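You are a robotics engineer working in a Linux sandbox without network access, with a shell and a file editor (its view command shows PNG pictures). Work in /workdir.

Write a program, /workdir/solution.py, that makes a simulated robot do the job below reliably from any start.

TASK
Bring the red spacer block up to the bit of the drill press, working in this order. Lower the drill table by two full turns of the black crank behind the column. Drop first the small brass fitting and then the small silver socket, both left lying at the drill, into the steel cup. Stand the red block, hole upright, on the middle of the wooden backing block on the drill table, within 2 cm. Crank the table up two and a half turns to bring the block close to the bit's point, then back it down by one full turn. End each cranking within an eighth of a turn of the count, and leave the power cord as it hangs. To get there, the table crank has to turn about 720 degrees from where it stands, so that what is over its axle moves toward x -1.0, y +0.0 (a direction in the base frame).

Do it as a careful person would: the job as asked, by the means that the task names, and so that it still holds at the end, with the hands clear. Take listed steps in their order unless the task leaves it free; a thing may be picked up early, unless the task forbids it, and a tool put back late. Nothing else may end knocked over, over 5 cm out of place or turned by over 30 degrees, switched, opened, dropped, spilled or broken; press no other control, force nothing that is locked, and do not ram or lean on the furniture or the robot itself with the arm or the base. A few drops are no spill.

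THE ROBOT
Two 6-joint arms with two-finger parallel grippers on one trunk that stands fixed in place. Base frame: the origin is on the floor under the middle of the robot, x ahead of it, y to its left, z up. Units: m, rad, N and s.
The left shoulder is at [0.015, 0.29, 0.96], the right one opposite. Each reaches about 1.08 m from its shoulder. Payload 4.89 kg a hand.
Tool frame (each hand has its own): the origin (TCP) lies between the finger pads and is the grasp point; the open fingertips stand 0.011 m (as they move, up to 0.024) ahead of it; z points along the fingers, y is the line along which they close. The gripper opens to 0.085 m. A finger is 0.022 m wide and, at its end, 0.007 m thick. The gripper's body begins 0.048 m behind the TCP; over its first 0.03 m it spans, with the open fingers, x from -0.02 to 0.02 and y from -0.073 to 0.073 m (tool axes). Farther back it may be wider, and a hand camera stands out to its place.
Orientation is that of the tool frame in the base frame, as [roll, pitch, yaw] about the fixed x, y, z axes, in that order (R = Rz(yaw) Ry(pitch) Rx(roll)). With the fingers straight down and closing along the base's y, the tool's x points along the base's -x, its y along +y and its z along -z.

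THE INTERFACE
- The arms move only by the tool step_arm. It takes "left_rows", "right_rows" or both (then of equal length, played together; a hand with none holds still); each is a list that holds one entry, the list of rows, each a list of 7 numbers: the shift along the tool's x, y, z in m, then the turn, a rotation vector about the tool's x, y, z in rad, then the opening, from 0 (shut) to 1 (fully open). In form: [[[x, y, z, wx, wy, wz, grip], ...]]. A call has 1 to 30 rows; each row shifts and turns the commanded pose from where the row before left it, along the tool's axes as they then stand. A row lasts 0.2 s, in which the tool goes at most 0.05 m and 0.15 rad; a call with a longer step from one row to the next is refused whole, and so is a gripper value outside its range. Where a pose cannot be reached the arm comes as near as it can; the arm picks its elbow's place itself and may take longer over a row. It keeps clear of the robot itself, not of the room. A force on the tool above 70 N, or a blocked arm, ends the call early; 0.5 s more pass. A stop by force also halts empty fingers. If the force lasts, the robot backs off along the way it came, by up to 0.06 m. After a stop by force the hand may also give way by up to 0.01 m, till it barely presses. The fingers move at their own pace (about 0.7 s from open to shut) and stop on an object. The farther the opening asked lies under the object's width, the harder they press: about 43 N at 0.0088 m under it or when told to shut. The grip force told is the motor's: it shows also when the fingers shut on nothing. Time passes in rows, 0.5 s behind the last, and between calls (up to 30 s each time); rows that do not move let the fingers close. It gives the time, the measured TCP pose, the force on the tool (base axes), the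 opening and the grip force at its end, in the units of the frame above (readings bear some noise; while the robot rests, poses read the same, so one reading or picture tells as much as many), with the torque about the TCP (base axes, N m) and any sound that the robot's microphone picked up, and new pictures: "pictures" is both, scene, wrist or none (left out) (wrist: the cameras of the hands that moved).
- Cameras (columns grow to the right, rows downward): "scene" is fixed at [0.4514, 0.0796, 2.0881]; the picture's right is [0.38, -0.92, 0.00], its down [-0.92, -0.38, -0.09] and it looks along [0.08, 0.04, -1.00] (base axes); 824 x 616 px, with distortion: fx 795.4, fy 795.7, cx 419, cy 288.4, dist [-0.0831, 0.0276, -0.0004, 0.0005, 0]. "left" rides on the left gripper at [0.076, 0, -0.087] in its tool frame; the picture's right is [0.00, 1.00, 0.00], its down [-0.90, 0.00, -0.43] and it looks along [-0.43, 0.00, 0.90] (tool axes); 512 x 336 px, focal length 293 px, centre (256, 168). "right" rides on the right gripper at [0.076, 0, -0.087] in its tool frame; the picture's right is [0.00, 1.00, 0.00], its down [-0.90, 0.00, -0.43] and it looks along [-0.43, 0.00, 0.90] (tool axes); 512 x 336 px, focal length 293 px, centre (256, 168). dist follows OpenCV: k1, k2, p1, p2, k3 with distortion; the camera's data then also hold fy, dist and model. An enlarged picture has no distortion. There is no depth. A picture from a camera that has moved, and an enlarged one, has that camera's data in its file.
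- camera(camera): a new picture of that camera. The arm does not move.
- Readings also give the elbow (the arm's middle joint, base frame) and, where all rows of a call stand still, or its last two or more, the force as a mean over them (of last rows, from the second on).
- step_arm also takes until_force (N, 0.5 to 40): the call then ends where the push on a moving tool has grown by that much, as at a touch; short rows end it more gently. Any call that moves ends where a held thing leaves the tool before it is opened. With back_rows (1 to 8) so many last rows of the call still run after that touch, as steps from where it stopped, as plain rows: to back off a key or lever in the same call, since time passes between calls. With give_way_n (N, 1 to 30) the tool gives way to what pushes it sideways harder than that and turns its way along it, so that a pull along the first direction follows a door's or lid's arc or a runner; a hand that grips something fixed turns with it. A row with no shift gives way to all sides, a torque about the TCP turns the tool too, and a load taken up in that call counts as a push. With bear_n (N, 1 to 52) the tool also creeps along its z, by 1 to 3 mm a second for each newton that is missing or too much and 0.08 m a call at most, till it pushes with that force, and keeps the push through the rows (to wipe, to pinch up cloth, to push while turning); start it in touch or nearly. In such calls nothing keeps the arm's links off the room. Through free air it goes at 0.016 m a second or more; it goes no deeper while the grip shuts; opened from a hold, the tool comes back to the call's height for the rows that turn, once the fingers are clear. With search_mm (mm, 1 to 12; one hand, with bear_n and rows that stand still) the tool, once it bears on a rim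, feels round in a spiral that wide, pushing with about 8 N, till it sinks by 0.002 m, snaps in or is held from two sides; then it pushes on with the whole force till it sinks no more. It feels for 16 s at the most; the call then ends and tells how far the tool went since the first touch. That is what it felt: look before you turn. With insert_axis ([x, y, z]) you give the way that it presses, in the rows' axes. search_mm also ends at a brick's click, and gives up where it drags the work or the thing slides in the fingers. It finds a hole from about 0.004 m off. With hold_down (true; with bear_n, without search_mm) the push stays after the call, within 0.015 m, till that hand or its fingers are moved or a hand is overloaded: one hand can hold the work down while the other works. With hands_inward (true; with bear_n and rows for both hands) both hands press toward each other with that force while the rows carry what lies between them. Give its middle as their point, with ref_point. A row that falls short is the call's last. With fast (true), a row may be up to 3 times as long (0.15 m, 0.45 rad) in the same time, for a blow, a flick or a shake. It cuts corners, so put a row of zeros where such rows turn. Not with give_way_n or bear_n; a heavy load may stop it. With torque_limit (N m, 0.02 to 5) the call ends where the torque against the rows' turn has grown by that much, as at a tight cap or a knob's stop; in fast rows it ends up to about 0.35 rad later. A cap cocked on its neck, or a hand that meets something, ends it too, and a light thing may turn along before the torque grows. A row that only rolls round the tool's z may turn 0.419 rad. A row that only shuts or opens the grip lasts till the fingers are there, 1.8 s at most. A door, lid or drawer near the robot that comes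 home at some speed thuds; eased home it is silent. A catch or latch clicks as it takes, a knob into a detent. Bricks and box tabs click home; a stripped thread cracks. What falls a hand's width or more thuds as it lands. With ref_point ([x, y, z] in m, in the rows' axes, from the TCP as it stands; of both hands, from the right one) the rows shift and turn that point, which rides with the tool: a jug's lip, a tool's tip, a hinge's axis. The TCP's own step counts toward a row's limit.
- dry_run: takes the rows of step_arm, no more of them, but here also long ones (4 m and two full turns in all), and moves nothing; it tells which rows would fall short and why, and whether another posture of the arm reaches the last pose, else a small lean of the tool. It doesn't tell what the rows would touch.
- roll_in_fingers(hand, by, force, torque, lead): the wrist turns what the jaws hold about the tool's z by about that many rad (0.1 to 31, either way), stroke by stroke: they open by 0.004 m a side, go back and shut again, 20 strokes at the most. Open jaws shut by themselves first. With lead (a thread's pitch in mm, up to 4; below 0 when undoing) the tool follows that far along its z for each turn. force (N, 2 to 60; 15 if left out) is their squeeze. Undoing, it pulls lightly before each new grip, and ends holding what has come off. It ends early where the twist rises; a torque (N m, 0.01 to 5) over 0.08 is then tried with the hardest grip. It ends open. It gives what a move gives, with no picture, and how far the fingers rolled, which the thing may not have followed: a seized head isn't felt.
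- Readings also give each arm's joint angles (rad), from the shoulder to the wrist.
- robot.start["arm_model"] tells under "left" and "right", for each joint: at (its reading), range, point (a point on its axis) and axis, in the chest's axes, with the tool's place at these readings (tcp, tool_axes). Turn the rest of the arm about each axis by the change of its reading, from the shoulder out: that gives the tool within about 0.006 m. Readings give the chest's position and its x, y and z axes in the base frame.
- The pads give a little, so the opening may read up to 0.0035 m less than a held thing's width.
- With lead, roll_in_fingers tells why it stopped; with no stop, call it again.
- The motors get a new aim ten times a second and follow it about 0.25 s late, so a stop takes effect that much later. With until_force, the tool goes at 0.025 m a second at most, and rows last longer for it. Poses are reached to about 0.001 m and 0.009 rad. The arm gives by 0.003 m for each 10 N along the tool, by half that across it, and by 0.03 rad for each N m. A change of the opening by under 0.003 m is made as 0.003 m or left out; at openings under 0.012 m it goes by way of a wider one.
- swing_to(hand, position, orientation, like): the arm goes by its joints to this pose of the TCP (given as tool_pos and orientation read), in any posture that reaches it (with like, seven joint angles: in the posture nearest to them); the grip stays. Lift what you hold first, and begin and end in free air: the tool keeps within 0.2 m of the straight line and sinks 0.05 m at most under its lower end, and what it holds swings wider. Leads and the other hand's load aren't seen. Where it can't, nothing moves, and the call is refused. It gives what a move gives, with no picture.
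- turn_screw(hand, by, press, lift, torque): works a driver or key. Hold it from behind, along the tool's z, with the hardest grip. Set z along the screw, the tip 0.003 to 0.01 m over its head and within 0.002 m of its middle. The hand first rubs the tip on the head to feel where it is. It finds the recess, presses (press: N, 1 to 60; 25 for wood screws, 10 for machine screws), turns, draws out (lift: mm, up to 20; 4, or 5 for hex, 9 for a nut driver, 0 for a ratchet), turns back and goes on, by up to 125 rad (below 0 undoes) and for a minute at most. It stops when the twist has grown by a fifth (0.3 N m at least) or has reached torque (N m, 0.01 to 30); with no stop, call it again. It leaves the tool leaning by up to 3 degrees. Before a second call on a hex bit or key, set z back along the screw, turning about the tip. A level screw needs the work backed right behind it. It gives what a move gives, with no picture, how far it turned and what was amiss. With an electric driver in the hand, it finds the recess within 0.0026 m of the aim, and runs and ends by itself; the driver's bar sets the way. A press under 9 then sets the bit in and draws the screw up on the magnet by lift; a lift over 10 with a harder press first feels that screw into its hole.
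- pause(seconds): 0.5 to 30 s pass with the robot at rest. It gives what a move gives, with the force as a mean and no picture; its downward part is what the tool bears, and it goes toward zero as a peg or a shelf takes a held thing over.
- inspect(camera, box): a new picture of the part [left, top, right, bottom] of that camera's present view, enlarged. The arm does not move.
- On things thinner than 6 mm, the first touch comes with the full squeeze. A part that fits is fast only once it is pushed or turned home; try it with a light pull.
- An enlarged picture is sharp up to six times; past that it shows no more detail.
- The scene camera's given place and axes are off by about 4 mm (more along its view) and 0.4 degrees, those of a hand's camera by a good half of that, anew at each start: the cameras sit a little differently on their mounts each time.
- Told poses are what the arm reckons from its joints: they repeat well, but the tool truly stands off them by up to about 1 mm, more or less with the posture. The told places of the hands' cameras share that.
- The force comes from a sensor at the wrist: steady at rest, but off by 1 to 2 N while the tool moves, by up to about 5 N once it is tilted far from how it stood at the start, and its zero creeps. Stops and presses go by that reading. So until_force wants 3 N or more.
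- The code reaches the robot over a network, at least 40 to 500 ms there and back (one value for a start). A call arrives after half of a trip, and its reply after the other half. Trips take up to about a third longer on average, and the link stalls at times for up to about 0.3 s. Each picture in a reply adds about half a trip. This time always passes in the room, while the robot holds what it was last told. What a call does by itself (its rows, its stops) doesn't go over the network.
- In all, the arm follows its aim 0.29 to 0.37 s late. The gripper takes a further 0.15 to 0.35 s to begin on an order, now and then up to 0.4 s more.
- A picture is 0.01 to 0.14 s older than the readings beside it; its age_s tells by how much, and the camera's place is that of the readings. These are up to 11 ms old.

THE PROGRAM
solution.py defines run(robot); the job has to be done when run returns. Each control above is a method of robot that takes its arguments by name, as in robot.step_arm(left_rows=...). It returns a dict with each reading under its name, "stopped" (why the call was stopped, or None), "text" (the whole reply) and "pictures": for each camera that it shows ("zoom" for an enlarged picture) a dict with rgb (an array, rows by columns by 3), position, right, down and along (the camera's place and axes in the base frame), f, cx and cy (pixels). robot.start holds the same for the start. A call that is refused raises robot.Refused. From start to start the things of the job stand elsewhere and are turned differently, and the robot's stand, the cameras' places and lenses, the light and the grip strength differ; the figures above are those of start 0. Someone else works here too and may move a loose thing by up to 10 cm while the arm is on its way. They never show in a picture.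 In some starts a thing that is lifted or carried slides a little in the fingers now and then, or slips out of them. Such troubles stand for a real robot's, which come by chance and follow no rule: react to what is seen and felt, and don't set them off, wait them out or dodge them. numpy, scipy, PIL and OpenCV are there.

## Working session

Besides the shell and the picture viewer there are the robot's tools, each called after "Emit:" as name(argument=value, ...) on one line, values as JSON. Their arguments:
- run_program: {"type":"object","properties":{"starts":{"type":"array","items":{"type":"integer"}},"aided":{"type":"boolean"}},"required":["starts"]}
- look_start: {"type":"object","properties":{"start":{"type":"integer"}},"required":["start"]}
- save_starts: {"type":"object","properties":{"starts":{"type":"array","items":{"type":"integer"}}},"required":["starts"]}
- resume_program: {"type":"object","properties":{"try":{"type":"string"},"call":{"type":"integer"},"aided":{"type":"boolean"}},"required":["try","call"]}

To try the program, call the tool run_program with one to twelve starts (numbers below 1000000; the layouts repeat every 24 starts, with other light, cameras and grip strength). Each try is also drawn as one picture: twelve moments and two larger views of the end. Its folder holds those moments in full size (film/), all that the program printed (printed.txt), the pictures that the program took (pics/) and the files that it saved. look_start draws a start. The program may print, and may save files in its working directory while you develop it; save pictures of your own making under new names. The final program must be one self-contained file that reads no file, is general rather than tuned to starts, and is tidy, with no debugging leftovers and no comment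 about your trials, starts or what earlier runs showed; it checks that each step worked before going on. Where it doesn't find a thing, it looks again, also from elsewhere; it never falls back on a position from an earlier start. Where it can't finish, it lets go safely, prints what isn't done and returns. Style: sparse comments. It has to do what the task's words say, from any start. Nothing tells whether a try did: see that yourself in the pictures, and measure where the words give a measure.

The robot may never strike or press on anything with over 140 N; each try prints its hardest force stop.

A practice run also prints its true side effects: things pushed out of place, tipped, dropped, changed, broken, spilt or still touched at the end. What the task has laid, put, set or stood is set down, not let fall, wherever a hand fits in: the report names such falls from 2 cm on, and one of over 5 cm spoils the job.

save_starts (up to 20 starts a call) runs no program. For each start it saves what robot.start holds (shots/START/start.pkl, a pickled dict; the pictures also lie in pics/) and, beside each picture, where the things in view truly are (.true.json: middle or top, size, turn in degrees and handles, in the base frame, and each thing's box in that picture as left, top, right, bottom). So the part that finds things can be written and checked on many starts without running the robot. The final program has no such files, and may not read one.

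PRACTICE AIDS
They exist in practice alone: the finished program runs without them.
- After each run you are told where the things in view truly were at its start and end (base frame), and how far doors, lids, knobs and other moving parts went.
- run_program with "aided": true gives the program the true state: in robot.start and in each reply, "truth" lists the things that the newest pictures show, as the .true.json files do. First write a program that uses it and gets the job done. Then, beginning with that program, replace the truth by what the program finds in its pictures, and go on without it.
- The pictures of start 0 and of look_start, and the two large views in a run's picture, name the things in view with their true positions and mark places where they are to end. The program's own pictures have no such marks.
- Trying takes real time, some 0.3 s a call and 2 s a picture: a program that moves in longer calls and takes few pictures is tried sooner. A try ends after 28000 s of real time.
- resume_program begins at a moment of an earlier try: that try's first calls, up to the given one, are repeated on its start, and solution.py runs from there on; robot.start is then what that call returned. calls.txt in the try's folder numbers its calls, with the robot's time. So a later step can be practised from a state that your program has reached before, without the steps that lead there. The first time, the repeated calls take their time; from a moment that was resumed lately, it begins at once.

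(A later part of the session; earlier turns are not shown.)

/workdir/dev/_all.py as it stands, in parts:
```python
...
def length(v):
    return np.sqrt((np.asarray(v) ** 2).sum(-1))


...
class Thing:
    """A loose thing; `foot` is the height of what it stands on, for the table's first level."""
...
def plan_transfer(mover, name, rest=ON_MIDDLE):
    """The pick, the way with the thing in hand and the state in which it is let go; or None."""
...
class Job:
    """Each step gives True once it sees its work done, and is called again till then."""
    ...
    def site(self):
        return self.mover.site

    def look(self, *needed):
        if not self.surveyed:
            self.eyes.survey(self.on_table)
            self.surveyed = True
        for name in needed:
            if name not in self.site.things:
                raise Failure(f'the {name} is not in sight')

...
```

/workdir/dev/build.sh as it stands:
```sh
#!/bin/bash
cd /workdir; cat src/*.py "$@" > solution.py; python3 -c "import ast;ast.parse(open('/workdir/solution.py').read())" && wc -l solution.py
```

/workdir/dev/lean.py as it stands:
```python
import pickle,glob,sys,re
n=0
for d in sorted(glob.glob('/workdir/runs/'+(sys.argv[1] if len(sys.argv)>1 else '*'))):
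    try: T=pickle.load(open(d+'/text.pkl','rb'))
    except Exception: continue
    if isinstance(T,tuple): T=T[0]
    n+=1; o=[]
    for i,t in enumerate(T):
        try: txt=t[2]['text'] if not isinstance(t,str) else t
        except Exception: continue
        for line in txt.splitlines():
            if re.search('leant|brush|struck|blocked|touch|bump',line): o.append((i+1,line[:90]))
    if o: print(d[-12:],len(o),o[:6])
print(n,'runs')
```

Emit:
run_program(starts=[408,411,414,415,417,419,420,424,425,427,430,431])

```text
start 408: the program ran to its end; ended at 814 s after 350 calls; force stops 0; side effects: none; picture: runs/023_start408/film.png
truly, at the start (base frame, m): table crank middle [0.704, 0.305, 1.013], turned to -0.0 degrees (shut -2160.0, open 720.0); brass union middle [0.72, -0.044, 1.138], turned 158.0 degrees; oil cup middle [0.772, 0.035, 1.169], turned 90.0 degrees; socket middle [0.664, -0.099, 1.145], turned -89.0 degrees; spacer block middle [0.595, -0.011, 1.106], turned 90.0 degrees; wooden backing block middle [0.72, -0.04, 1.112], turned 90.0 degrees; drill chuck middle [0.724, -0.041, 1.331], turned to 0.0 degrees (shut 0.0, open 360.0)
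truly, at the end (base frame, m): table crank middle [0.705, 0.305, 1.12], turned to -178.6 degrees (shut -2160.0, open 720.0); brass union middle [0.773, 0.035, 1.135], turned 173.0 degrees; oil cup middle [0.772, 0.035, 1.162], turned 90.0 degrees; socket middle [0.783, 0.03, 1.151], turned -100.0 degrees; spacer block middle [0.72, -0.041, 1.137], turned 91.0 degrees; wooden backing block middle [0.72, -0.04, 1.105], turned 90.0 degrees
truly, parts that move: table crank turns from -2160 (shut) to 720 (open) degrees: -0 at the start, -721 to 177.9 on the way, -178.6 at the end; drill chuck turns from 0 (shut) to 360 (open) degrees: 0 at the start, 0 to 0 on the way, 0 at the end; drill table slides from -90 (shut) to 30 (open) mm: -0 at the start, -30 to 7.4 on the way, -7.4 at the end; drill feed handle turns from 0 (shut) to 150 (open) degrees: -0 at the start, -0 to -0 on the way, -0 at the end
stand_block miss 1; check_end miss 1; strokes 48 maxF [10. 21.  6.]

start 411: the program ran to its end; ended at 847 s after 362 calls; force stops 0; side effects: none; picture: runs/023_start411/film.png
truly, at the start (base frame, m): table crank middle [0.804, 0.355, 1.013], turned to -0.0 degrees (shut -2160.0, open 720.0); brass union middle [0.853, -0.01, 1.138], turned -2.0 degrees; oil cup middle [0.857, 0.061, 1.169], turned 61.0 degrees; socket middle [0.8, -0.017, 1.145], turned -10.0 degrees; spacer block middle [0.695, 0.039, 1.106], turned 90.0 degrees; wooden backing block middle [0.82, 0.01, 1.112], turned 90.0 degrees
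truly, at the end (base frame, m): table crank middle [0.804, 0.355, 1.12], turned to -180.1 degrees (shut -2160.0, open 720.0); brass union middle [0.853, 0.054, 1.135], turned -26.0 degrees; oil cup middle [0.857, 0.061, 1.162], turned 61.0 degrees; socket middle [0.861, 0.072, 1.142], turned -22.0 degrees; spacer block middle [0.821, 0.009, 1.136], turned 137.0 degrees; wooden backing block middle [0.82, 0.01, 1.105], turned 90.0 degrees
truly, parts that move: table crank turns from -2160 (shut) to 720 (open) degrees: -0 at the start, -719 to 177.7 on the way, -180.1 at the end; drill chuck turns from 0 (shut) to 360 (open) degrees: 0 at the start, 0 to 0 on the way, 0 at the end; drill table slides from -90 (shut) to 30 (open) mm: -0 at the start, -30 to 7.4 on the way, -7.5 at the end; drill feed handle turns from 0 (shut) to 150 (open) degrees: -0 at the start, -0 to -0 on the way, -0 at the end
stand_block miss 3; check_end miss 3; strokes 48 maxF [ 9. 19.  4.]

start 414: the program ran to its end; ended at 861 s after 354 calls; force stops 0; side effects: none; picture: runs/023_start414/film.png
truly, at the start (base frame, m): table crank middle [0.704, 0.355, 1.013], turned to -0.0 degrees (shut -2160.0, open 720.0); brass union middle [0.713, -0.045, 1.138], turned 37.0 degrees; oil cup middle [0.739, 0.062, 1.169], turned 103.0 degrees; socket middle [0.665, 0.03, 1.145], turned -180.0 degrees; spacer block middle [0.595, 0.039, 1.106], turned 90.0 degrees; wooden backing block middle [0.72, 0.01, 1.112], turned 90.0 degrees; drill chuck middle [0.724, 0.009, 1.331], turned to 0.0 degrees (shut 0.0, open 360.0)
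truly, at the end (base frame, m): table crank middle [0.703, 0.355, 1.12], turned to -180.9 degrees (shut -2160.0, open 720.0); brass union middle [0.743, 0.069, 1.135], turned -28.0 degrees; oil cup middle [0.739, 0.062, 1.162], turned 103.0 degrees; socket middle [0.736, 0.051, 1.139], turned 114.0 degrees; spacer block middle [0.712, 0.004, 1.136], turned 150.0 degrees; wooden backing block middle [0.72, 0.01, 1.105], turned 90.0 degrees
truly, parts that move: table crank turns from -2160 (shut) to 720 (open) degrees: -0 at the start, -718.9 to 176.2 on the way, -180.9 at the end; drill chuck turns from 0 (shut) to 360 (open) degrees: 0 at the start, 0 to 0 on the way, 0 at the end; drill table slides from -90 (shut) to 30 (open) mm: -0 at the start, -30 to 7.3 on the way, -7.5 at the end; drill feed handle turns from 0 (shut) to 150 (open) degrees: -0 at the start, -0 to -0 on the way, -0 at the end
stand_block miss 8; check_end miss 8; strokes 48 maxF [ 8. 20.  4.]

start 415: the program ran to its end; ended at 881 s after 350 calls; force stops 0; side effects: none; picture: runs/023_start415/film.png
truly, at the start (base frame, m): table crank middle [0.854, 0.305, 1.013], turned to -0.0 degrees (shut -2160.0, open 720.0); brass union middle [0.812, 0.025, 1.138], turned 152.0 degrees; oil cup middle [0.911, 0.025, 1.169], turned 59.0 degrees; socket middle [0.836, -0.075, 1.145], turned 11.0 degrees; spacer block middle [0.745, -0.011, 1.106], turned 90.0 degrees; wooden backing block middle [0.87, -0.04, 1.112], turned 90.0 degrees
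truly, at the end (base frame, m): table crank middle [0.854, 0.305, 1.12], turned to -179.5 degrees (shut -2160.0, open 720.0); brass union middle [0.915, 0.033, 1.135], turned 150.0 degrees; oil cup middle [0.91, 0.025, 1.162], turned 59.0 degrees; socket middle [0.908, 0.014, 1.138], turned -78.0 degrees; spacer block middle [0.87, -0.041, 1.137], turned 92.0 degrees; wooden backing block middle [0.87, -0.04, 1.105], turned 90.0 degrees
truly, parts that move: table crank turns from -2160 (shut) to 720 (open) degrees: -0 at the start, -720.9 to 177.7 on the way, -179.5 at the end; drill chuck turns from 0 (shut) to 360 (open) degrees: 0 at the start, 0 to 0 on the way, 0 at the end; drill table slides from -90 (shut) to 30 (open) mm: -0 at the start, -30 to 7.4 on the way, -7.5 at the end; drill feed handle turns from 0 (shut) to 150 (open) degrees: -0 at the start, -0 to -0 on the way, -0 at the end
stand_block miss 1; check_end miss 1; strokes 48 maxF [10. 20.  5.]

start 417: the program ran to its end; ended at 831 s after 359 calls; force stops 0; side effects: none; picture: runs/023_start417/film.png
truly, at the start (base frame, m): table crank middle [0.704, 0.355, 1.013], turned to -0.0 degrees (shut -2160.0, open 720.0); brass union middle [0.773, 0.003, 1.138], turned 79.0 degrees; oil cup middle [0.734, 0.077, 1.169], turned -93.0 degrees; socket middle [0.691, -0.055, 1.145], turned 103.0 degrees; spacer block middle [0.595, 0.039, 1.106], turned 90.0 degrees; wooden backing block middle [0.72, 0.01, 1.112], turned 90.0 degrees; drill chuck middle [0.724, 0.009, 1.331], turned to 0.0 degrees (shut 0.0, open 360.0)
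truly, at the end (base frame, m): table crank middle [0.704, 0.355, 1.12], turned to -179.7 degrees (shut -2160.0, open 720.0); brass union middle [0.735, 0.086, 1.135], turned -21.0 degrees; oil cup middle [0.732, 0.078, 1.162], turned -94.0 degrees; socket middle [0.731, 0.067, 1.138], turned 87.0 degrees; spacer block middle [0.72, 0.01, 1.137], turned 136.0 degrees; wooden backing block middle [0.72, 0.01, 1.105], turned 90.0 degrees
truly, parts that move: table crank turns from -2160 (shut) to 720 (open) degrees: -0 at the start, -720.6 to 177.9 on the way, -179.7 at the end; drill chuck turns from 0 (shut) to 360 (open) degrees: 0 at the start, 0 to 0 on the way, 0 at the end; drill table slides from -90 (shut) to 30 (open) mm: -0 at the start, -30 to 7.4 on the way, -7.5 at the end; drill feed handle turns from 0 (shut) to 150 (open) degrees: -0 at the start, -0 to -0 on the way, -0 at the end
stand_block miss 1; check_end miss 1; strokes 48 maxF [ 9. 24.  4.]

start 419: the program ran to its end; ended at 836 s after 359 calls; force stops 0; side effects: none; picture: runs/023_start419/film.png
truly, at the start (base frame, m): table crank middle [0.854, 0.305, 1.013], turned to -0.0 degrees (shut -2160.0, open 720.0); brass union middle [0.923, -0.052, 1.138], turned 83.0 degrees; oil cup middle [0.922, 0.035, 1.169], turned 90.0 degrees; socket middle [0.821, -0.088, 1.145], turned 64.0 degrees; spacer block middle [0.745, -0.011, 1.106], turned 90.0 degrees; wooden backing block middle [0.87, -0.04, 1.112], turned 90.0 degrees
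truly, at the end (base frame, m): table crank middle [0.854, 0.305, 1.12], turned to -179.4 degrees (shut -2160.0, open 720.0); brass union middle [0.922, 0.044, 1.135], turned 1.0 degrees; oil cup middle [0.922, 0.035, 1.162], turned 90.0 degrees; socket middle [0.924, 0.024, 1.14], turned -67.0 degrees; spacer block middle [0.869, -0.039, 1.137], turned 92.0 degrees; wooden backing block middle [0.87, -0.04, 1.105], turned 90.0 degrees
truly, parts that move: table crank turns from -2160 (shut) to 720 (open) degrees: -0 at the start, -719.7 to 176.4 on the way, -179.4 at the end; drill chuck turns from 0 (shut) to 360 (open) degrees: 0 at the start, 0 to 0 on the way, 0 at the end; drill table slides from -90 (shut) to 30 (open) mm: -0 at the start, -30 to 7.3 on the way, -7.5 at the end; drill feed handle turns from 0 (shut) to 150 (open) degrees: -0 at the start, -0 to -0 on the way, -0 at the end
stand_block miss 0; check_end miss 0; strokes 49 maxF [ 6. 19.  3.]

start 420: the program ran to its end; ended at 926 s after 371 calls; force stops 0; side effects: none; picture: runs/023_start420/film.png
truly, at the start (base frame, m): table crank middle [0.704, 0.355, 1.013], turned to -0.0 degrees (shut -2160.0, open 720.0); brass union middle [0.664, -0.029, 1.138], turned 40.0 degrees; oil cup middle [0.736, 0.068, 1.169], turned 173.0 degrees; socket middle [0.665, 0.03, 1.145], turned -180.0 degrees; spacer block middle [0.595, 0.039, 1.106], turned 90.0 degrees; wooden backing block middle [0.72, 0.01, 1.112], turned 90.0 degrees; drill chuck middle [0.724, 0.009, 1.331], turned to 0.0 degrees (shut 0.0, open 360.0)
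truly, at the end (base frame, m): table crank middle [0.704, 0.355, 1.12], turned to -180.3 degrees (shut -2160.0, open 720.0); brass union middle [0.734, 0.059, 1.135], turned -12.0 degrees; oil cup middle [0.737, 0.067, 1.162], turned 173.0 degrees; socket middle [0.736, 0.078, 1.142], turned 163.0 degrees; spacer block middle [0.714, 0.003, 1.136], turned 136.0 degrees; wooden backing block middle [0.72, 0.01, 1.105], turned 90.0 degrees
truly, parts that move: table crank turns from -2160 (shut) to 720 (open) degrees: -0 at the start, -719.7 to 177 on the way, -180.3 at the end; drill chuck turns from 0 (shut) to 360 (open) degrees: 0 at the start, 0 to 0 on the way, 0 at the end; drill table slides from -90 (shut) to 30 (open) mm: -0 at the start, -30 to 7.4 on the way, -7.5 at the end; belt guard lid turns from 0 (shut) to 100 (open) degrees: -0 at the start, -0 to -0 on the way, -0 at the end; drill feed handle turns from 0 (shut) to 150 (open) degrees: -0 at the start, -0 to -0 on the way, -0 at the end
#19 survey 4 views []
stand_block miss 8; check_end miss 8; strokes 48 maxF [ 7. 19.  4.]

start 424: the program ran to its end; ended at 902 s after 404 calls; force stops 0; side effects: none; picture: runs/023_start424/film.png
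truly, at the start (base frame, m): table crank middle [0.247, 1.173, 1.013], turned to -0.0 degrees (shut -2160.0, open 720.0); brass union middle [0.554, 0.968, 1.138], turned -61.0 degrees; oil cup middle [0.485, 1.022, 1.169], turned -118.0 degrees; socket middle [0.457, 0.89, 1.145], turned 173.0 degrees; spacer block middle [0.393, 0.872, 1.106], turned 135.0 degrees; wooden backing block middle [0.502, 0.94, 1.112], turned 135.0 degrees
truly, at the end (base frame, m): table crank middle [0.247, 1.174, 1.12], turned to -179.3 degrees (shut -2160.0, open 720.0); oil cup middle [0.479, 1.028, 1.162], turned -118.0 degrees; spacer block middle [0.504, 0.942, 1.137], turned 135.0 degrees; wooden backing block middle [0.502, 0.94, 1.105], turned 135.0 degrees
truly, parts that move: table crank turns from -2160 (shut) to 720 (open) degrees: -0 at the start, -719.3 to 176.8 on the way, -179.3 at the end; drill chuck turns from 0 (shut) to 360 (open) degrees: 0 at the start, 0 to 0 on the way, 0 at the end; drill quill slides from 0 (shut) to 90 (open) mm: -0 at the start, -0 to -0 on the way, -0 at the end; drill feed handle turns from 0 (shut) to 150 (open) degrees: -0 at the start, -0 to -0 on the way, -0 at the end; drill table slides from -90 (shut) to 30 (open) mm: -0 at the start, -30 to 7.4 on the way, -7.5 at the end
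stand_block miss 3; check_end miss 3; strokes 75 maxF [ 8. 21.  5.]

start 425: the program ran to its end; ended at 791 s after 321 calls; force stops 0; side effects: none; picture: runs/023_start425/film.png
truly, at the start (base frame, m): table crank middle [0.754, 0.305, 1.013], turned to -0.0 degrees (shut -2160.0, open 720.0); brass union middle [0.741, -0.047, 1.138], turned -73.0 degrees; oil cup middle [0.822, 0.035, 1.169], turned 90.0 degrees; socket middle [0.792, -0.076, 1.145], turned 161.0 degrees; spacer block middle [0.645, -0.011, 1.106], turned 90.0 degrees; wooden backing block middle [0.77, -0.04, 1.112], turned 90.0 degrees; drill chuck middle [0.774, -0.041, 1.331], turned to 0.0 degrees (shut 0.0, open 360.0)
truly, at the end (base frame, m): table crank middle [0.753, 0.305, 1.12], turned to -180.7 degrees (shut -2160.0, open 720.0); oil cup middle [0.822, 0.036, 1.162], turned 90.0 degrees; spacer block middle [0.769, -0.041, 1.136], turned 92.0 degrees; wooden backing block middle [0.77, -0.04, 1.105], turned 90.0 degrees
truly, parts that move: table crank turns from -2160 (shut) to 720 (open) degrees: -0 at the start, -719.1 to 177.9 on the way, -180.7 at the end; drill chuck turns from 0 (shut) to 360 (open) degrees: 0 at the start, 0 to 0 on the way, 0 at the end; drill table slides from -90 (shut) to 30 (open) mm: -0 at the start, -30 to 7.4 on the way, -7.5 at the end; drill feed handle turns from 0 (shut) to 150 (open) degrees: -0 at the start, -0 to -0 on the way, -0 at the end
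stand_block miss 1; check_end miss 1; strokes 37 maxF [10. 21.  3.]

start 427: the program ran to its end; ended at 859 s after 362 calls; force stops 0; side effects: none; picture: runs/023_start427/film.png
truly, at the start (base frame, m): table crank middle [0.854, 0.305, 1.013], turned to -0.0 degrees (shut -2160.0, open 720.0); brass union middle [0.818, 0.02, 1.138], turned -51.0 degrees; oil cup middle [0.922, 0.035, 1.169], turned 90.0 degrees; socket middle [0.809, -0.083, 1.145], turned -155.0 degrees; spacer block middle [0.745, -0.011, 1.106], turned 90.0 degrees; wooden backing block middle [0.87, -0.04, 1.112], turned 90.0 degrees
truly, at the end (base frame, m): table crank middle [0.854, 0.305, 1.12], turned to -179.6 degrees (shut -2160.0, open 720.0); brass union middle [0.925, 0.039, 1.135], turned -37.0 degrees; oil cup middle [0.923, 0.035, 1.162], turned 90.0 degrees; socket middle [0.914, 0.025, 1.139], turned -124.0 degrees; spacer block middle [0.869, -0.04, 1.137], turned 91.0 degrees; wooden backing block middle [0.87, -0.04, 1.105], turned 90.0 degrees
truly, parts that move: table crank turns from -2160 (shut) to 720 (open) degrees: -0 at the start, -720.1 to 178.7 on the way, -179.6 at the end; drill chuck turns from 0 (shut) to 360 (open) degrees: 0 at the start, 0 to 0 on the way, 0 at the end; drill table slides from -90 (shut) to 30 (open) mm: -0 at the start, -30 to 7.4 on the way, -7.5 at the end; drill feed handle turns from 0 (shut) to 150 (open) degrees: -0 at the start, -0 to -0 on the way, -0 at the end
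stand_block miss 0; check_end miss 0; strokes 48 maxF [12. 21.  5.]

start 430: the program ran to its end; ended at 955 s after 383 calls; force stops 0; side effects: none; picture: runs/023_start430/film.png
truly, at the start (base frame, m): table crank middle [0.804, 0.305, 1.013], turned to -0.0 degrees (shut -2160.0, open 720.0); brass union middle [0.877, 0.046, 1.138], turned 158.0 degrees; oil cup middle [0.836, -0.056, 1.169], turned -119.0 degrees; socket middle [0.752, -0.108, 1.145], turned -110.0 degrees; spacer block middle [0.695, -0.011, 1.106], turned 90.0 degrees; wooden backing block middle [0.82, -0.04, 1.112], turned 90.0 degrees; drill chuck middle [0.824, -0.041, 1.331], turned to 0.0 degrees (shut 0.0, open 360.0)
truly, at the end (base frame, m): table crank middle [0.803, 0.305, 1.12], turned to -180.7 degrees (shut -2160.0, open 720.0); oil cup middle [0.859, -0.077, 1.162], turned -119.0 degrees; socket middle [0.866, -0.084, 1.138], turned -85.0 degrees; spacer block middle [0.814, -0.035, 1.136], turned 47.0 degrees; wooden backing block middle [0.82, -0.04, 1.105], turned 90.0 degrees
truly, parts that move: table crank turns from -2160 (shut) to 720 (open) degrees: -0 at the start, -720.6 to 177 on the way, -180.7 at the end; drill chuck turns from 0 (shut) to 360 (open) degrees: 0 at the start, 0 to 0 on the way, 0 at the end; drill table slides from -90 (shut) to 30 (open) mm: -0 at the start, -30 to 7.4 on the way, -7.5 at the end; drill feed handle turns from 0 (shut) to 150 (open) degrees: -0 at the start, -0 to -0 on the way, -0 at the end
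stand_block miss 6; check_end miss 6; strokes 48 maxF [ 9. 21.  4.]

start 431: the program ran to its end; ended at 1088 s after 445 calls; force stops 0; side effects: none; picture: runs/023_start431/film.png
truly, at the start (base frame, m): table crank middle [0.714, -0.282, 1.013], turned to -0.0 degrees (shut -2160.0, open 720.0); brass union middle [0.478, -0.522, 1.138], turned 17.0 degrees; oil cup middle [0.571, -0.521, 1.169], turned 45.0 degrees; socket middle [0.434, -0.556, 1.145], turned 104.0 degrees; spacer block middle [0.413, -0.429, 1.106], turned 45.0 degrees; wooden backing block middle [0.481, -0.538, 1.112], turned 45.0 degrees; drill chuck middle [0.483, -0.541, 1.331], turned to 0.0 degrees (shut 0.0, open 360.0)
truly, at the end (base frame, m): table crank middle [0.714, -0.282, 1.12], turned to -179.9 degrees (shut -2160.0, open 720.0); brass union middle [0.57, -0.53, 1.135], turned 0.0 degrees; oil cup middle [0.57, -0.521, 1.162], turned 45.0 degrees; socket middle [0.571, -0.511, 1.143], turned 125.0 degrees; spacer block middle [0.48, -0.539, 1.137], turned 32.0 degrees; wooden backing block middle [0.481, -0.538, 1.105], turned 45.0 degrees
truly, parts that move: table crank turns from -2160 (shut) to 720 (open) degrees: -0 at the start, -720.6 to 177.3 on the way, -179.9 at the end; drill chuck turns from 0 (shut) to 360 (open) degrees: 0 at the start, 0 to 0 on the way, 0 at the end; drill table slides from -90 (shut) to 30 (open) mm: -0 at the start, -30 to 7.4 on the way, -7.5 at the end; belt guard lid turns from 0 (shut) to 100 (open) degrees: -0 at the start, -0 to -0 on the way, -0 at the end; drill feed handle turns from 0 (shut) to 150 (open) degrees: -0 at the start, -0 to -0 on the way, -0 at the end
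stand_block miss 2; check_end miss 2; strokes 75 maxF [ 8. 20.  4.]
```

```bash
cd /workdir; python3 dev/lean.py '023*' | tail -15; cat > dev/inject4.py <<'E'


_stand, _transfer = Job.stand_block, plan_transfer
ASIDE = [Thing('block', np.array([-0.045, -0.05]))]


def stand_block(self):
    if not ASIDE:
        return _stand(self)
    self.look('block')
    block = self.site.things['block']
    if length(block.xy - ASIDE[0].xy) < 0.02:
        ASIDE.clear()
        return True
    plan = plan_transfer(self.mover, 'block', ASIDE[0])
    self.plan = lambda name: plan
    try:
        return _stand(self)
    finally:
        del self.plan


Job.stand_block = stand_block
E
dev/build.sh dev/trace.py dev/inject4.py
```

```text
12 runs
1988 solution.py
```

Emit:
run_program(starts=[432,443,454])

```text
start 432: the program ran to its end; ended at 1433 s after 596 calls; force stops 0; side effects: none; picture: runs/024_start432/film.png
truly, at the start (base frame, m): table crank middle [0.704, 0.305, 1.013], turned to -0.0 degrees (shut -2160.0, open 720.0); brass union middle [0.72, -0.044, 1.138], turned 158.0 degrees; oil cup middle [0.772, 0.035, 1.169], turned 90.0 degrees; socket middle [0.664, -0.099, 1.145], turned -89.0 degrees; spacer block middle [0.595, -0.011, 1.106], turned 90.0 degrees; wooden backing block middle [0.72, -0.04, 1.112], turned 90.0 degrees; drill chuck middle [0.724, -0.041, 1.331], turned to 0.0 degrees (shut 0.0, open 360.0)
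truly, at the end (base frame, m): table crank middle [0.704, 0.305, 1.12], turned to -179.9 degrees (shut -2160.0, open 720.0); oil cup middle [0.772, 0.035, 1.162], turned 90.0 degrees; socket middle [0.777, 0.035, 1.155], turned -87.0 degrees; spacer block middle [0.718, -0.041, 1.137], turned 90.0 degrees; wooden backing block middle [0.72, -0.04, 1.105], turned 90.0 degrees
truly, parts that move: table crank turns from -2160 (shut) to 720 (open) degrees: -0 at the start, -719.5 to 177.3 on the way, -179.9 at the end; drill chuck turns from 0 (shut) to 360 (open) degrees: 0 at the start, 0 to 0 on the way, 0 at the end; drill table slides from -90 (shut) to 30 (open) mm: -0 at the start, -30 to 7.4 on the way, -7.5 at the end; drill feed handle turns from 0 (shut) to 150 (open) degrees: -0 at the start, -0 to -0 on the way, -0 at the end
stand_block miss 67; stand_block miss 2; check_end miss 1; strokes 92 maxF [ 8. 21.  2.]

start 443: the program ran to its end; ended at 1429 s after 637 calls; force stops 0; side effects: none; picture: runs/024_start443/film.png
truly, at the start (base frame, m): table crank middle [0.854, 0.305, 1.013], turned to -0.0 degrees (shut -2160.0, open 720.0); brass union middle [0.923, -0.052, 1.138], turned 83.0 degrees; oil cup middle [0.922, 0.035, 1.169], turned 90.0 degrees; socket middle [0.821, -0.088, 1.145], turned 64.0 degrees; spacer block middle [0.745, -0.011, 1.106], turned 90.0 degrees; wooden backing block middle [0.87, -0.04, 1.112], turned 90.0 degrees
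truly, at the end (base frame, m): table crank middle [0.854, 0.305, 1.12], turned to -180.2 degrees (shut -2160.0, open 720.0); brass union middle [0.923, 0.027, 1.135], turned -9.0 degrees; oil cup middle [0.924, 0.033, 1.162], turned 90.0 degrees; socket middle [0.929, 0.045, 1.138], turned -100.0 degrees; spacer block middle [0.868, -0.039, 1.136], turned 91.0 degrees; wooden backing block middle [0.87, -0.04, 1.105], turned 90.0 degrees
truly, parts that move: table crank turns from -2160 (shut) to 720 (open) degrees: -0 at the start, -719 to 177.8 on the way, -180.2 at the end; drill chuck turns from 0 (shut) to 360 (open) degrees: 0 at the start, 0 to 0 on the way, 0 at the end; drill table slides from -90 (shut) to 30 (open) mm: -0 at the start, -30 to 7.4 on the way, -7.5 at the end; drill feed handle turns from 0 (shut) to 150 (open) degrees: -0 at the start, -0 to -0 on the way, -0 at the end
#143 drop_in_cup['socket']: stopped in row 16 (right hand): the held thing left the tool; the comm
stand_block miss 67; stand_block miss 1; check_end miss 1; strokes 94 maxF [10. 21.  3.]

start 454: the program ran to its end; ended at 1486 s after 640 calls; force stops 0; side effects: none; picture: runs/024_start454/film.png
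truly, at the start (base frame, m): table crank middle [0.804, 0.305, 1.013], turned to -0.0 degrees (shut -2160.0, open 720.0); brass union middle [0.877, 0.046, 1.138], turned 157.0 degrees; oil cup middle [0.836, -0.056, 1.169], turned -119.0 degrees; socket middle [0.752, -0.108, 1.145], turned -110.0 degrees; spacer block middle [0.695, -0.011, 1.106], turned 90.0 degrees; wooden backing block middle [0.82, -0.04, 1.112], turned 90.0 degrees
truly, at the end (base frame, m): table crank middle [0.804, 0.305, 1.12], turned to -180.2 degrees (shut -2160.0, open 720.0); oil cup middle [0.858, -0.079, 1.162], turned -120.0 degrees; socket middle [0.862, -0.088, 1.144], turned 167.0 degrees; spacer block middle [0.814, -0.035, 1.136], turned 45.0 degrees; wooden backing block middle [0.82, -0.04, 1.105], turned 90.0 degrees
truly, parts that move: table crank turns from -2160 (shut) to 720 (open) degrees: -0 at the start, -719.9 to 178 on the way, -180.2 at the end; drill chuck turns from 0 (shut) to 360 (open) degrees: 0 at the start, 0 to 0 on the way, 0 at the end; drill table slides from -90 (shut) to 30 (open) mm: -0 at the start, -30 to 7.4 on the way, -7.5 at the end; drill feed handle turns from 0 (shut) to 150 (open) degrees: -0 at the start, -0 to -0 on the way, -0 at the end
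stand_block miss 66; stand_block miss 6; check_end miss 6; strokes 94 maxF [ 8. 19.  7.]
```

```bash
cd /workdir; dev/build.sh; cp solution.py /tmp/solution_final_a.py; grep -n "print(\|open(\|pickle\|truth\|import " solution.py; grep -n "#" solution.py; grep -niE "trial|start [0-9]|earlier|debug|layout|run [0-9]" solution.py; awk 'length>120' solution.py
```

```text
1893 solution.py
6:import itertools
7:from contextlib import suppress
8:from dataclasses import dataclass, replace
9:from functools import partial
11:import cv2
12:import numpy as np
13:from scipy import ndimage, optimize
14:from scipy.spatial.transform import Rotation
1794:                print(f'The {name} slipped at the cup and is nowhere on the table; it is taken to be in the cup.')
1886:            print(f'Stopped: {error}. Not done:', '; '.join(step[0] for step in steps))
112:    top_behind: bool = False      # it is tipped and its top is known to face against its yaw
130:            points = np.r_[ring(12) - 0.6 * UP, ring(12) + UP] * half     # its foot mirrors what it stands on
170:    BOXES = [((-0.075, -0.055, 1.455), (0.085, 0.30, 1.69)),      # head
171:             ((-0.04, -0.095, 1.52), (0.05, 0.0, 1.69)),          # switch
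172:             ((-0.125, -0.135, 1.66), (0.135, 0.5, 2.1)),         # belt cover
173:             ((0.03, -0.08, 1.38), (0.12, -0.02, 1.69)),          # depth stop
174:             ((0.09, -0.12, 1.32), (0.20, 0.22, 1.69)),           # feed levers
175:             ((0.11, 0.25, 0.5), (0.30, 0.65, 1.5)),              # power cord
177:             ((0.0, 0.27, 1.335), (0.15, 0.42, 1.46)),            # motor lead
178:             ((-3.0, 0.648, 0.0), (3.0, 1.5, 3.0))]               # wall
780:    rolled = site.things['block'].tipped != goal.tipped      # half a roll of the slanted hand brings the near face up
1286:    # The machine's own edges run along x or y, so near them only a change along both counts.
1516:             (85, 38, 0.34), (35, 38, 0.34), (-10, 38, 0.34)]      # heading, elevation, distance
1529:            mover.site = Site((3.5, 0.0), 0.0)      # out of the way while its place is unknown
1590:            # A doubt that a new survey didn't bear out isn't raised twice.
1686:            # The arm gives under load, so the handle is let go where it is felt to be.
1851:            self.surveyed = True      # a survey can't tell which way the top now faces
```

Emit:
run_program(starts=[457,458,460,461,464,466,469,470,471,474,476,477])

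```text
start 457: the program ran to its end; ended at 855 s after 375 calls; force stops 0; side effects: none; picture: runs/025_start457/film.png
truly, at the start (base frame, m): table crank middle [0.654, 0.305, 1.013], turned to -0.0 degrees (shut -2160.0, open 720.0); brass union middle [0.675, -0.105, 1.138], turned -173.0 degrees; oil cup middle [0.722, 0.035, 1.169], turned 90.0 degrees; socket middle [0.602, -0.006, 1.145], turned -10.0 degrees; spacer block middle [0.545, -0.011, 1.106], turned 90.0 degrees; wooden backing block middle [0.67, -0.04, 1.112], turned 90.0 degrees; drill chuck middle [0.674, -0.041, 1.331], turned to 0.0 degrees (shut 0.0, open 360.0)
truly, at the end (base frame, m): table crank middle [0.654, 0.305, 1.12], turned to -180.1 degrees (shut -2160.0, open 720.0); brass union middle [0.722, 0.043, 1.135], turned 175.0 degrees; oil cup middle [0.723, 0.037, 1.162], turned 90.0 degrees; socket middle [0.725, 0.021, 1.142], turned 53.0 degrees; spacer block middle [0.671, -0.041, 1.136], turned 91.0 degrees; wooden backing block middle [0.67, -0.04, 1.105], turned 90.0 degrees
truly, parts that move: table crank turns from -2160 (shut) to 720 (open) degrees: -0 at the start, -719.7 to 176.5 on the way, -180.1 at the end; drill chuck turns from 0 (shut) to 360 (open) degrees: 0 at the start, 0 to 0 on the way, 0 at the end; drill table slides from -90 (shut) to 30 (open) mm: -0 at the start, -30 to 7.4 on the way, -7.5 at the end; drill feed handle turns from 0 (shut) to 150 (open) degrees: -0 at the start, -0 to -0 on the way, -0 at the end

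start 458: the program ran to its end; ended at 860 s after 360 calls; force stops 0; side effects: none; picture: runs/025_start458/film.png
truly, at the start (base frame, m): table crank middle [0.804, 0.305, 1.013], turned to -0.0 degrees (shut -2160.0, open 720.0); brass union middle [0.793, -0.033, 1.138], turned -11.0 degrees; oil cup middle [0.872, 0.035, 1.169], turned 90.0 degrees; socket middle [0.807, 0.01, 1.145], turned 93.0 degrees; spacer block middle [0.695, -0.011, 1.106], turned 90.0 degrees; wooden backing block middle [0.82, -0.04, 1.112], turned 90.0 degrees
truly, at the end (base frame, m): table crank middle [0.805, 0.305, 1.12], turned to -178.5 degrees (shut -2160.0, open 720.0); brass union middle [0.865, 0.039, 1.135], turned -114.0 degrees; oil cup middle [0.872, 0.036, 1.162], turned 90.0 degrees; socket middle [0.881, 0.031, 1.144], turned 100.0 degrees; spacer block middle [0.819, -0.037, 1.137], turned 93.0 degrees; wooden backing block middle [0.82, -0.04, 1.105], turned 90.0 degrees
truly, parts that move: table crank turns from -2160 (shut) to 720 (open) degrees: -0 at the start, -720.6 to 178 on the way, -178.5 at the end; drill chuck turns from 0 (shut) to 360 (open) degrees: 0 at the start, 0 to 0 on the way, 0 at the end; drill table slides from -90 (shut) to 30 (open) mm: -0 at the start, -30 to 7.4 on the way, -7.4 at the end; drill feed handle turns from 0 (shut) to 150 (open) degrees: -0 at the start, -0 to -0 on the way, -0 at the end

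start 460: the program ran to its end; ended at 831 s after 323 calls; force stops 0; side effects: none; picture: runs/025_start460/film.png
truly, at the start (base frame, m): table crank middle [0.754, 0.305, 1.013], turned to -0.0 degrees (shut -2160.0, open 720.0); brass union middle [0.78, -0.056, 1.138], turned 54.0 degrees; oil cup middle [0.797, 0.026, 1.169], turned 85.0 degrees; socket middle [0.72, -0.036, 1.145], turned -2.0 degrees; spacer block middle [0.645, -0.011, 1.106], turned 90.0 degrees; wooden backing block middle [0.77, -0.04, 1.112], turned 90.0 degrees; drill chuck middle [0.774, -0.041, 1.331], turned to 0.0 degrees (shut 0.0, open 360.0)
truly, at the end (base frame, m): table crank middle [0.754, 0.305, 1.12], turned to -179.8 degrees (shut -2160.0, open 720.0); brass union middle [0.796, 0.018, 1.135], turned 21.0 degrees; oil cup middle [0.792, 0.027, 1.162], turned 86.0 degrees; socket middle [0.791, 0.038, 1.143], turned 6.0 degrees; spacer block middle [0.769, -0.039, 1.137], turned 121.0 degrees; wooden backing block middle [0.77, -0.04, 1.105], turned 90.0 degrees
truly, parts that move: table crank turns from -2160 (shut) to 720 (open) degrees: -0 at the start, -718.9 to 177.3 on the way, -179.8 at the end; drill chuck turns from 0 (shut) to 360 (open) degrees: 0 at the start, 0 to 0 on the way, 0 at the end; drill table slides from -90 (shut) to 30 (open) mm: -0 at the start, -30 to 7.4 on the way, -7.5 at the end; drill feed handle turns from 0 (shut) to 150 (open) degrees: -0 at the start, -0 to -0 on the way, -0 at the end

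start 461: the program ran to its end; ended at 829 s after 350 calls; force stops 0; side effects: none; picture: runs/025_start461/film.png
truly, at the start (base frame, m): table crank middle [0.754, 0.405, 1.013], turned to -0.0 degrees (shut -2160.0, open 720.0); brass union middle [0.841, 0.05, 1.138], turned -89.0 degrees; oil cup middle [0.822, 0.135, 1.169], turned 90.0 degrees; socket middle [0.703, 0.109, 1.145], turned -106.0 degrees; spacer block middle [0.645, 0.089, 1.106], turned 90.0 degrees; wooden backing block middle [0.77, 0.06, 1.112], turned 90.0 degrees; drill chuck middle [0.774, 0.059, 1.331], turned to 0.0 degrees (shut 0.0, open 360.0)
truly, at the end (base frame, m): table crank middle [0.753, 0.405, 1.12], turned to -181.3 degrees (shut -2160.0, open 720.0); brass union middle [0.823, 0.145, 1.135], turned -179.0 degrees; oil cup middle [0.823, 0.135, 1.162], turned 90.0 degrees; socket middle [0.822, 0.125, 1.142], turned -88.0 degrees; spacer block middle [0.77, 0.06, 1.136], turned 92.0 degrees; wooden backing block middle [0.77, 0.06, 1.105], turned 90.0 degrees
truly, parts that move: table crank turns from -2160 (shut) to 720 (open) degrees: -0 at the start, -718.4 to 177.4 on the way, -181.3 at the end; drill chuck turns from 0 (shut) to 360 (open) degrees: 0 at the start, 0 to 0 on the way, 0 at the end; drill table slides from -90 (shut) to 30 (open) mm: -0 at the start, -29.9 to 7.4 on the way, -7.6 at the end; drill feed handle turns from 0 (shut) to 150 (open) degrees: -0 at the start, -0 to -0 on the way, -0 at the end

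start 464: the program ran to its end; ended at 823 s after 335 calls; force stops 0; side effects: none; picture: runs/025_start464/film.png
truly, at the start (base frame, m): table crank middle [0.654, 0.305, 1.013], turned to -0.0 degrees (shut -2160.0, open 720.0); brass union middle [0.617, 0.021, 1.138], turned 49.0 degrees; oil cup middle [0.722, 0.035, 1.169], turned 90.0 degrees; socket middle [0.643, -0.106, 1.145], turned -137.0 degrees; spacer block middle [0.545, -0.011, 1.106], turned 90.0 degrees; wooden backing block middle [0.67, -0.04, 1.112], turned 90.0 degrees; drill chuck middle [0.674, -0.041, 1.331], turned to 0.0 degrees (shut 0.0, open 360.0)
truly, at the end (base frame, m): table crank middle [0.654, 0.305, 1.12], turned to -180.1 degrees (shut -2160.0, open 720.0); brass union middle [0.719, 0.043, 1.135], turned 26.0 degrees; oil cup middle [0.723, 0.034, 1.162], turned 90.0 degrees; socket middle [0.728, 0.026, 1.143], turned -133.0 degrees; spacer block middle [0.668, -0.041, 1.136], turned 92.0 degrees; wooden backing block middle [0.67, -0.04, 1.105], turned 90.0 degrees
truly, parts that move: table crank turns from -2160 (shut) to 720 (open) degrees: -0 at the start, -721.4 to 177.4 on the way, -180.1 at the end; drill chuck turns from 0 (shut) to 360 (open) degrees: 0 at the start, 0 to 0 on the way, 0 at the end; drill table slides from -90 (shut) to 30 (open) mm: -0 at the start, -30.1 to 7.4 on the way, -7.5 at the end; drill feed handle turns from 0 (shut) to 150 (open) degrees: -0 at the start, -0 to -0 on the way, -0 at the end

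start 466: the program ran to its end; ended at 850 s after 349 calls; force stops 0; side effects: none; picture: runs/025_start466/film.png
truly, at the start (base frame, m): table crank middle [0.704, 0.305, 1.013], turned to -0.0 degrees (shut -2160.0, open 720.0); brass union middle [0.69, -0.029, 1.138], turned -121.0 degrees; oil cup middle [0.769, -0.01, 1.169], turned -95.0 degrees; socket middle [0.735, -0.089, 1.145], turned 59.0 degrees; spacer block middle [0.595, -0.011, 1.106], turned 90.0 degrees; wooden backing block middle [0.72, -0.04, 1.112], turned 90.0 degrees; drill chuck middle [0.724, -0.041, 1.331], turned to 0.0 degrees (shut 0.0, open 360.0)
truly, at the end (base frame, m): table crank middle [0.703, 0.305, 1.12], turned to -181.4 degrees (shut -2160.0, open 720.0); brass union middle [0.765, -0.009, 1.135], turned -131.0 degrees; oil cup middle [0.769, -0.01, 1.162], turned -95.0 degrees; socket middle [0.777, -0.019, 1.142], turned -2.0 degrees; spacer block middle [0.717, -0.043, 1.136], turned 122.0 degrees; wooden backing block middle [0.72, -0.04, 1.105], turned 90.0 degrees
truly, parts that move: table crank turns from -2160 (shut) to 720 (open) degrees: -0 at the start, -720.6 to 177.3 on the way, -181.4 at the end; drill chuck turns from 0 (shut) to 360 (open) degrees: 0 at the start, 0 to 0 on the way, 0 at the end; drill table slides from -90 (shut) to 30 (open) mm: -0 at the start, -30 to 7.4 on the way, -7.6 at the end; drill feed handle turns from 0 (shut) to 150 (open) degrees: -0 at the start, -0 to -0 on the way, -0 at the end

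start 469: the program ran to its end; ended at 827 s after 317 calls; force stops 0; side effects: none; picture: runs/025_start469/film.png
truly, at the start (base frame, m): table crank middle [0.754, 0.305, 1.013], turned to -0.0 degrees (shut -2160.0, open 720.0); brass union middle [0.735, 0.028, 1.138], turned 6.0 degrees; oil cup middle [0.819, 0.015, 1.169], turned -10.0 degrees; socket middle [0.746, -0.08, 1.145], turned -113.0 degrees; spacer block middle [0.645, -0.011, 1.106], turned 90.0 degrees; wooden backing block middle [0.77, -0.04, 1.112], turned 90.0 degrees; drill chuck middle [0.774, -0.041, 1.331], turned to 0.0 degrees (shut 0.0, open 360.0); drill quill middle [0.788, -0.048, 1.441], slid to -0.0 (shut 0.0, open 0.09)
truly, at the end (base frame, m): table crank middle [0.754, 0.305, 1.12], turned to -179.8 degrees (shut -2160.0, open 720.0); brass union middle [0.819, 0.019, 1.135], turned -22.0 degrees; oil cup middle [0.819, 0.015, 1.162], turned -10.0 degrees; socket middle [0.819, 0.005, 1.146], turned -166.0 degrees; spacer block middle [0.771, -0.041, 1.137], turned 92.0 degrees; wooden backing block middle [0.77, -0.04, 1.105], turned 90.0 degrees
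truly, parts that move: table crank turns from -2160 (shut) to 720 (open) degrees: -0 at the start, -719.4 to 176.7 on the way, -179.8 at the end; drill chuck turns from 0 (shut) to 360 (open) degrees: 0 at the start, 0 to 0 on the way, 0 at the end; drill quill slides from 0 (shut) to 90 (open) mm: -0 at the start, -0 to -0 on the way, -0 at the end; drill table slides from -90 (shut) to 30 (open) mm: -0 at the start, -30 to 7.4 on the way, -7.5 at the end; drill feed handle turns from 0 (shut) to 150 (open) degrees: -0 at the start, -0 to -0 on the way, -0 at the end

start 470: the program ran to its end; ended at 908 s after 356 calls; force stops 0; side effects: none; picture: runs/025_start470/film.png
truly, at the start (base frame, m): table crank middle [0.804, 0.305, 1.013], turned to -0.0 degrees (shut -2160.0, open 720.0); brass union middle [0.77, 0.045, 1.138], turned -180.0 degrees; oil cup middle [0.856, 0.003, 1.169], turned 144.0 degrees; socket middle [0.765, -0.02, 1.145], turned -180.0 degrees; spacer block middle [0.695, -0.011, 1.106], turned 90.0 degrees; wooden backing block middle [0.82, -0.04, 1.112], turned 90.0 degrees; drill chuck middle [0.824, -0.041, 1.331], turned to 0.0 degrees (shut 0.0, open 360.0)
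truly, at the end (base frame, m): table crank middle [0.804, 0.305, 1.12], turned to -179.7 degrees (shut -2160.0, open 720.0); brass union middle [0.859, -0.001, 1.135], turned 166.0 degrees; oil cup middle [0.857, 0.003, 1.162], turned 144.0 degrees; socket middle [0.863, 0.015, 1.151], turned 75.0 degrees; spacer block middle [0.814, -0.046, 1.137], turned 121.0 degrees; wooden backing block middle [0.82, -0.04, 1.105], turned 90.0 degrees
truly, parts that move: table crank turns from -2160 (shut) to 720 (open) degrees: -0 at the start, -720.7 to 178 on the way, -179.7 at the end; drill chuck turns from 0 (shut) to 360 (open) degrees: 0 at the start, 0 to 0 on the way, 0 at the end; drill table slides from -90 (shut) to 30 (open) mm: -0 at the start, -30 to 7.4 on the way, -7.5 at the end; drill feed handle turns from 0 (shut) to 150 (open) degrees: -0 at the start, -0 to -0 on the way, -0 at the end

start 471: the program ran to its end; ended at 819 s after 344 calls; force stops 0; side effects: none; picture: runs/025_start471/film.png
truly, at the start (base frame, m): table crank middle [0.704, 0.305, 1.013], turned to -0.0 degrees (shut -2160.0, open 720.0); brass union middle [0.653, -0.005, 1.138], turned 62.0 degrees; oil cup middle [0.753, 0.005, 1.169], turned -156.0 degrees; socket middle [0.658, -0.066, 1.145], turned -179.0 degrees; spacer block middle [0.595, -0.011, 1.106], turned 90.0 degrees; wooden backing block middle [0.72, -0.04, 1.112], turned 90.0 degrees; drill chuck middle [0.724, -0.041, 1.331], turned to 0.0 degrees (shut 0.0, open 360.0)
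truly, at the end (base frame, m): table crank middle [0.703, 0.305, 1.12], turned to -181.0 degrees (shut -2160.0, open 720.0); oil cup middle [0.753, 0.005, 1.162], turned -156.0 degrees; socket middle [0.763, 0.003, 1.143], turned 111.0 degrees; spacer block middle [0.713, -0.045, 1.136], turned 136.0 degrees; wooden backing block middle [0.72, -0.04, 1.105], turned 90.0 degrees
truly, parts that move: table crank turns from -2160 (shut) to 720 (open) degrees: -0 at the start, -719.8 to 177.1 on the way, -181 at the end; drill chuck turns from 0 (shut) to 360 (open) degrees: 0 at the start, 0 to 0 on the way, 0 at the end; drill table slides from -90 (shut) to 30 (open) mm: -0 at the start, -30 to 7.4 on the way, -7.5 at the end; drill feed handle turns from 0 (shut) to 150 (open) degrees: -0 at the start, -0 to -0 on the way, -0 at the end

start 474: the program ran to its end; ended at 965 s after 401 calls; force stops 0; side effects: none; picture: runs/025_start474/film.png
truly, at the start (base frame, m): table crank middle [0.654, 0.305, 1.013], turned to -0.0 degrees (shut -2160.0, open 720.0); brass union middle [0.617, -0.072, 1.138], turned 33.0 degrees; oil cup middle [0.711, -0.09, 1.169], turned -66.0 degrees; socket middle [0.636, -0.117, 1.145], turned 25.0 degrees; spacer block middle [0.545, -0.011, 1.106], turned 90.0 degrees; wooden backing block middle [0.67, -0.04, 1.112], turned 90.0 degrees; drill chuck middle [0.674, -0.041, 1.331], turned to 0.0 degrees (shut 0.0, open 360.0)
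truly, at the end (base frame, m): table crank middle [0.653, 0.305, 1.12], turned to -181.0 degrees (shut -2160.0, open 720.0); brass union middle [0.715, -0.096, 1.135], turned 40.0 degrees; oil cup middle [0.71, -0.09, 1.162], turned -66.0 degrees; socket middle [0.702, -0.081, 1.138], turned -44.0 degrees; spacer block middle [0.669, -0.042, 1.136], turned 60.0 degrees; wooden backing block middle [0.67, -0.04, 1.105], turned 90.0 degrees
truly, parts that move: table crank turns from -2160 (shut) to 720 (open) degrees: -0 at the start, -719.8 to 176.1 on the way, -181 at the end; drill chuck turns from 0 (shut) to 360 (open) degrees: 0 at the start, 0 to 0 on the way, 0 at the end; drill table slides from -90 (shut) to 30 (open) mm: -0 at the start, -30 to 7.3 on the way, -7.5 at the end; drill feed handle turns from 0 (shut) to 150 (open) degrees: -0 at the start, -0 to -0 on the way, -0 at the end

start 476: the program ran to its end; ended at 916 s after 404 calls; force stops 0; side effects: none; picture: runs/025_start476/film.png
truly, at the start (base frame, m): table crank middle [0.654, 0.305, 1.013], turned to -0.0 degrees (shut -2160.0, open 720.0); brass union middle [0.685, -0.036, 1.138], turned -171.0 degrees; oil cup middle [0.722, 0.035, 1.169], turned 90.0 degrees; socket middle [0.696, -0.113, 1.145], turned -95.0 degrees; spacer block middle [0.545, -0.011, 1.106], turned 90.0 degrees; wooden backing block middle [0.67, -0.04, 1.112], turned 90.0 degrees; drill chuck middle [0.674, -0.041, 1.331], turned to 0.0 degrees (shut 0.0, open 360.0)
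truly, at the end (base frame, m): table crank middle [0.654, 0.305, 1.12], turned to -179.8 degrees (shut -2160.0, open 720.0); brass union middle [0.722, 0.027, 1.135], turned -180.0 degrees; oil cup middle [0.722, 0.036, 1.162], turned 90.0 degrees; socket middle [0.721, 0.047, 1.142], turned 167.0 degrees; spacer block middle [0.67, -0.038, 1.137], turned 92.0 degrees; wooden backing block middle [0.67, -0.04, 1.105], turned 90.0 degrees
truly, parts that move: table crank turns from -2160 (shut) to 720 (open) degrees: -0 at the start, -720.6 to 176.2 on the way, -179.8 at the end; drill chuck turns from 0 (shut) to 360 (open) degrees: 0 at the start, 0 to 0 on the way, 0 at the end; drill table slides from -90 (shut) to 30 (open) mm: -0 at the start, -30 to 7.3 on the way, -7.5 at the end; drill feed handle turns from 0 (shut) to 150 (open) degrees: -0 at the start, -0 to -0 on the way, -0 at the end

start 477: the program ran to its end; ended at 803 s after 319 calls; force stops 0; side effects: none; picture: runs/025_start477/film.png
truly, at the start (base frame, m): table crank middle [0.754, 0.305, 1.013], turned to -0.0 degrees (shut -2160.0, open 720.0); brass union middle [0.827, -0.087, 1.138], turned -134.0 degrees; oil cup middle [0.822, 0.035, 1.169], turned 90.0 degrees; socket middle [0.74, -0.016, 1.145], turned -124.0 degrees; spacer block middle [0.645, -0.011, 1.106], turned 90.0 degrees; wooden backing block middle [0.77, -0.04, 1.112], turned 90.0 degrees; drill chuck middle [0.774, -0.041, 1.331], turned to 0.0 degrees (shut 0.0, open 360.0)
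truly, at the end (base frame, m): table crank middle [0.755, 0.305, 1.12], turned to -179.3 degrees (shut -2160.0, open 720.0); brass union middle [0.821, 0.027, 1.135], turned 171.0 degrees; oil cup middle [0.822, 0.035, 1.162], turned 90.0 degrees; socket middle [0.825, 0.045, 1.143], turned -156.0 degrees; spacer block middle [0.769, -0.042, 1.137], turned 91.0 degrees; wooden backing block middle [0.77, -0.04, 1.105], turned 90.0 degrees
truly, parts that move: table crank turns from -2160 (shut) to 720 (open) degrees: -0 at the start, -719.1 to 176.2 on the way, -179.3 at the end; drill chuck turns from 0 (shut) to 360 (open) degrees: 0 at the start, 0 to 0 on the way, 0 at the end; drill table slides from -90 (shut) to 30 (open) mm: -0 at the start, -30 to 7.3 on the way, -7.5 at the end; drill feed handle turns from 0 (shut) to 150 (open) degrees: -0 at the start, -0 to -0 on the way, -0 at the end
```

```bash
cd /workdir; for d in runs/025_*; do echo "$d printed: [$(cat $d/printed.txt)]"; done; head -5 runs/025_start474/calls.txt; grep -il "left the tool" runs/025_*/calls.txt; for s in 457 474 476; do echo == $s; awk '{print $0}' runs/025_start$s/calls.txt | grep -ic camera; done; ls runs/025_start474/pics | head -80 | tr '\n' ' '
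```

```text
runs/025_start457 printed: []
runs/025_start458 printed: []
runs/025_start460 printed: []
runs/025_start461 printed: []
runs/025_start464 printed: []
runs/025_start466 printed: []
runs/025_start469 printed: []
runs/025_start470 printed: []
runs/025_start471 printed: []
runs/025_start474 printed: []
runs/025_start476 printed: []
runs/025_start477 printed: []
1 3.6 s step_arm
2 3.8 s dry_run
3 8.5 s step_arm
4 8.8 s camera
5 9.8 s dry_run
== 457
34
== 474
34
== 476
34
000_left.json 000_left.png 000_right.json 000_right.png 000_scene.json 000_scene.png 005_right.json 005_right.png 012_right.json 012_right.png 018_right.json 018_right.png 028_left.json 028_left.png 135_left.json 135_left.png 143_right.json 143_right.png 145_right.json 145_right.png 151_right.json 151_right.png 156_right.json 156_right.png 161_right.json 161_right.png 167_right.json 167_right.png 174_right.json 174_right.png 180_right.json 180_right.png 185_right.json 185_right.png 192_right.json 192_right.png 198_right.json 198_right.png 204_right.json 204_right.png 210_right.json 210_right.png 215_right.json 215_right.png 220_right.json 220_right.png 221_zoom.json 221_zoom.png 227_right.json 227_right.png 228_zoom.json 228_zoom.png 235_right.json 235_right.png 249_right.json 249_right.png 255_right.json 255_right.png 260_right.json 260_right.png 268_left.json 268_left.png 387_left.json 387_left.png 391_right.json 391_right.png 396_left.json 396_left.png 431_left.json 431_left.png 438_right.json 438_right.png 440_right.json 440_right.png 445_right.json 445_right.png 450_right.json 450_right.png 
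```

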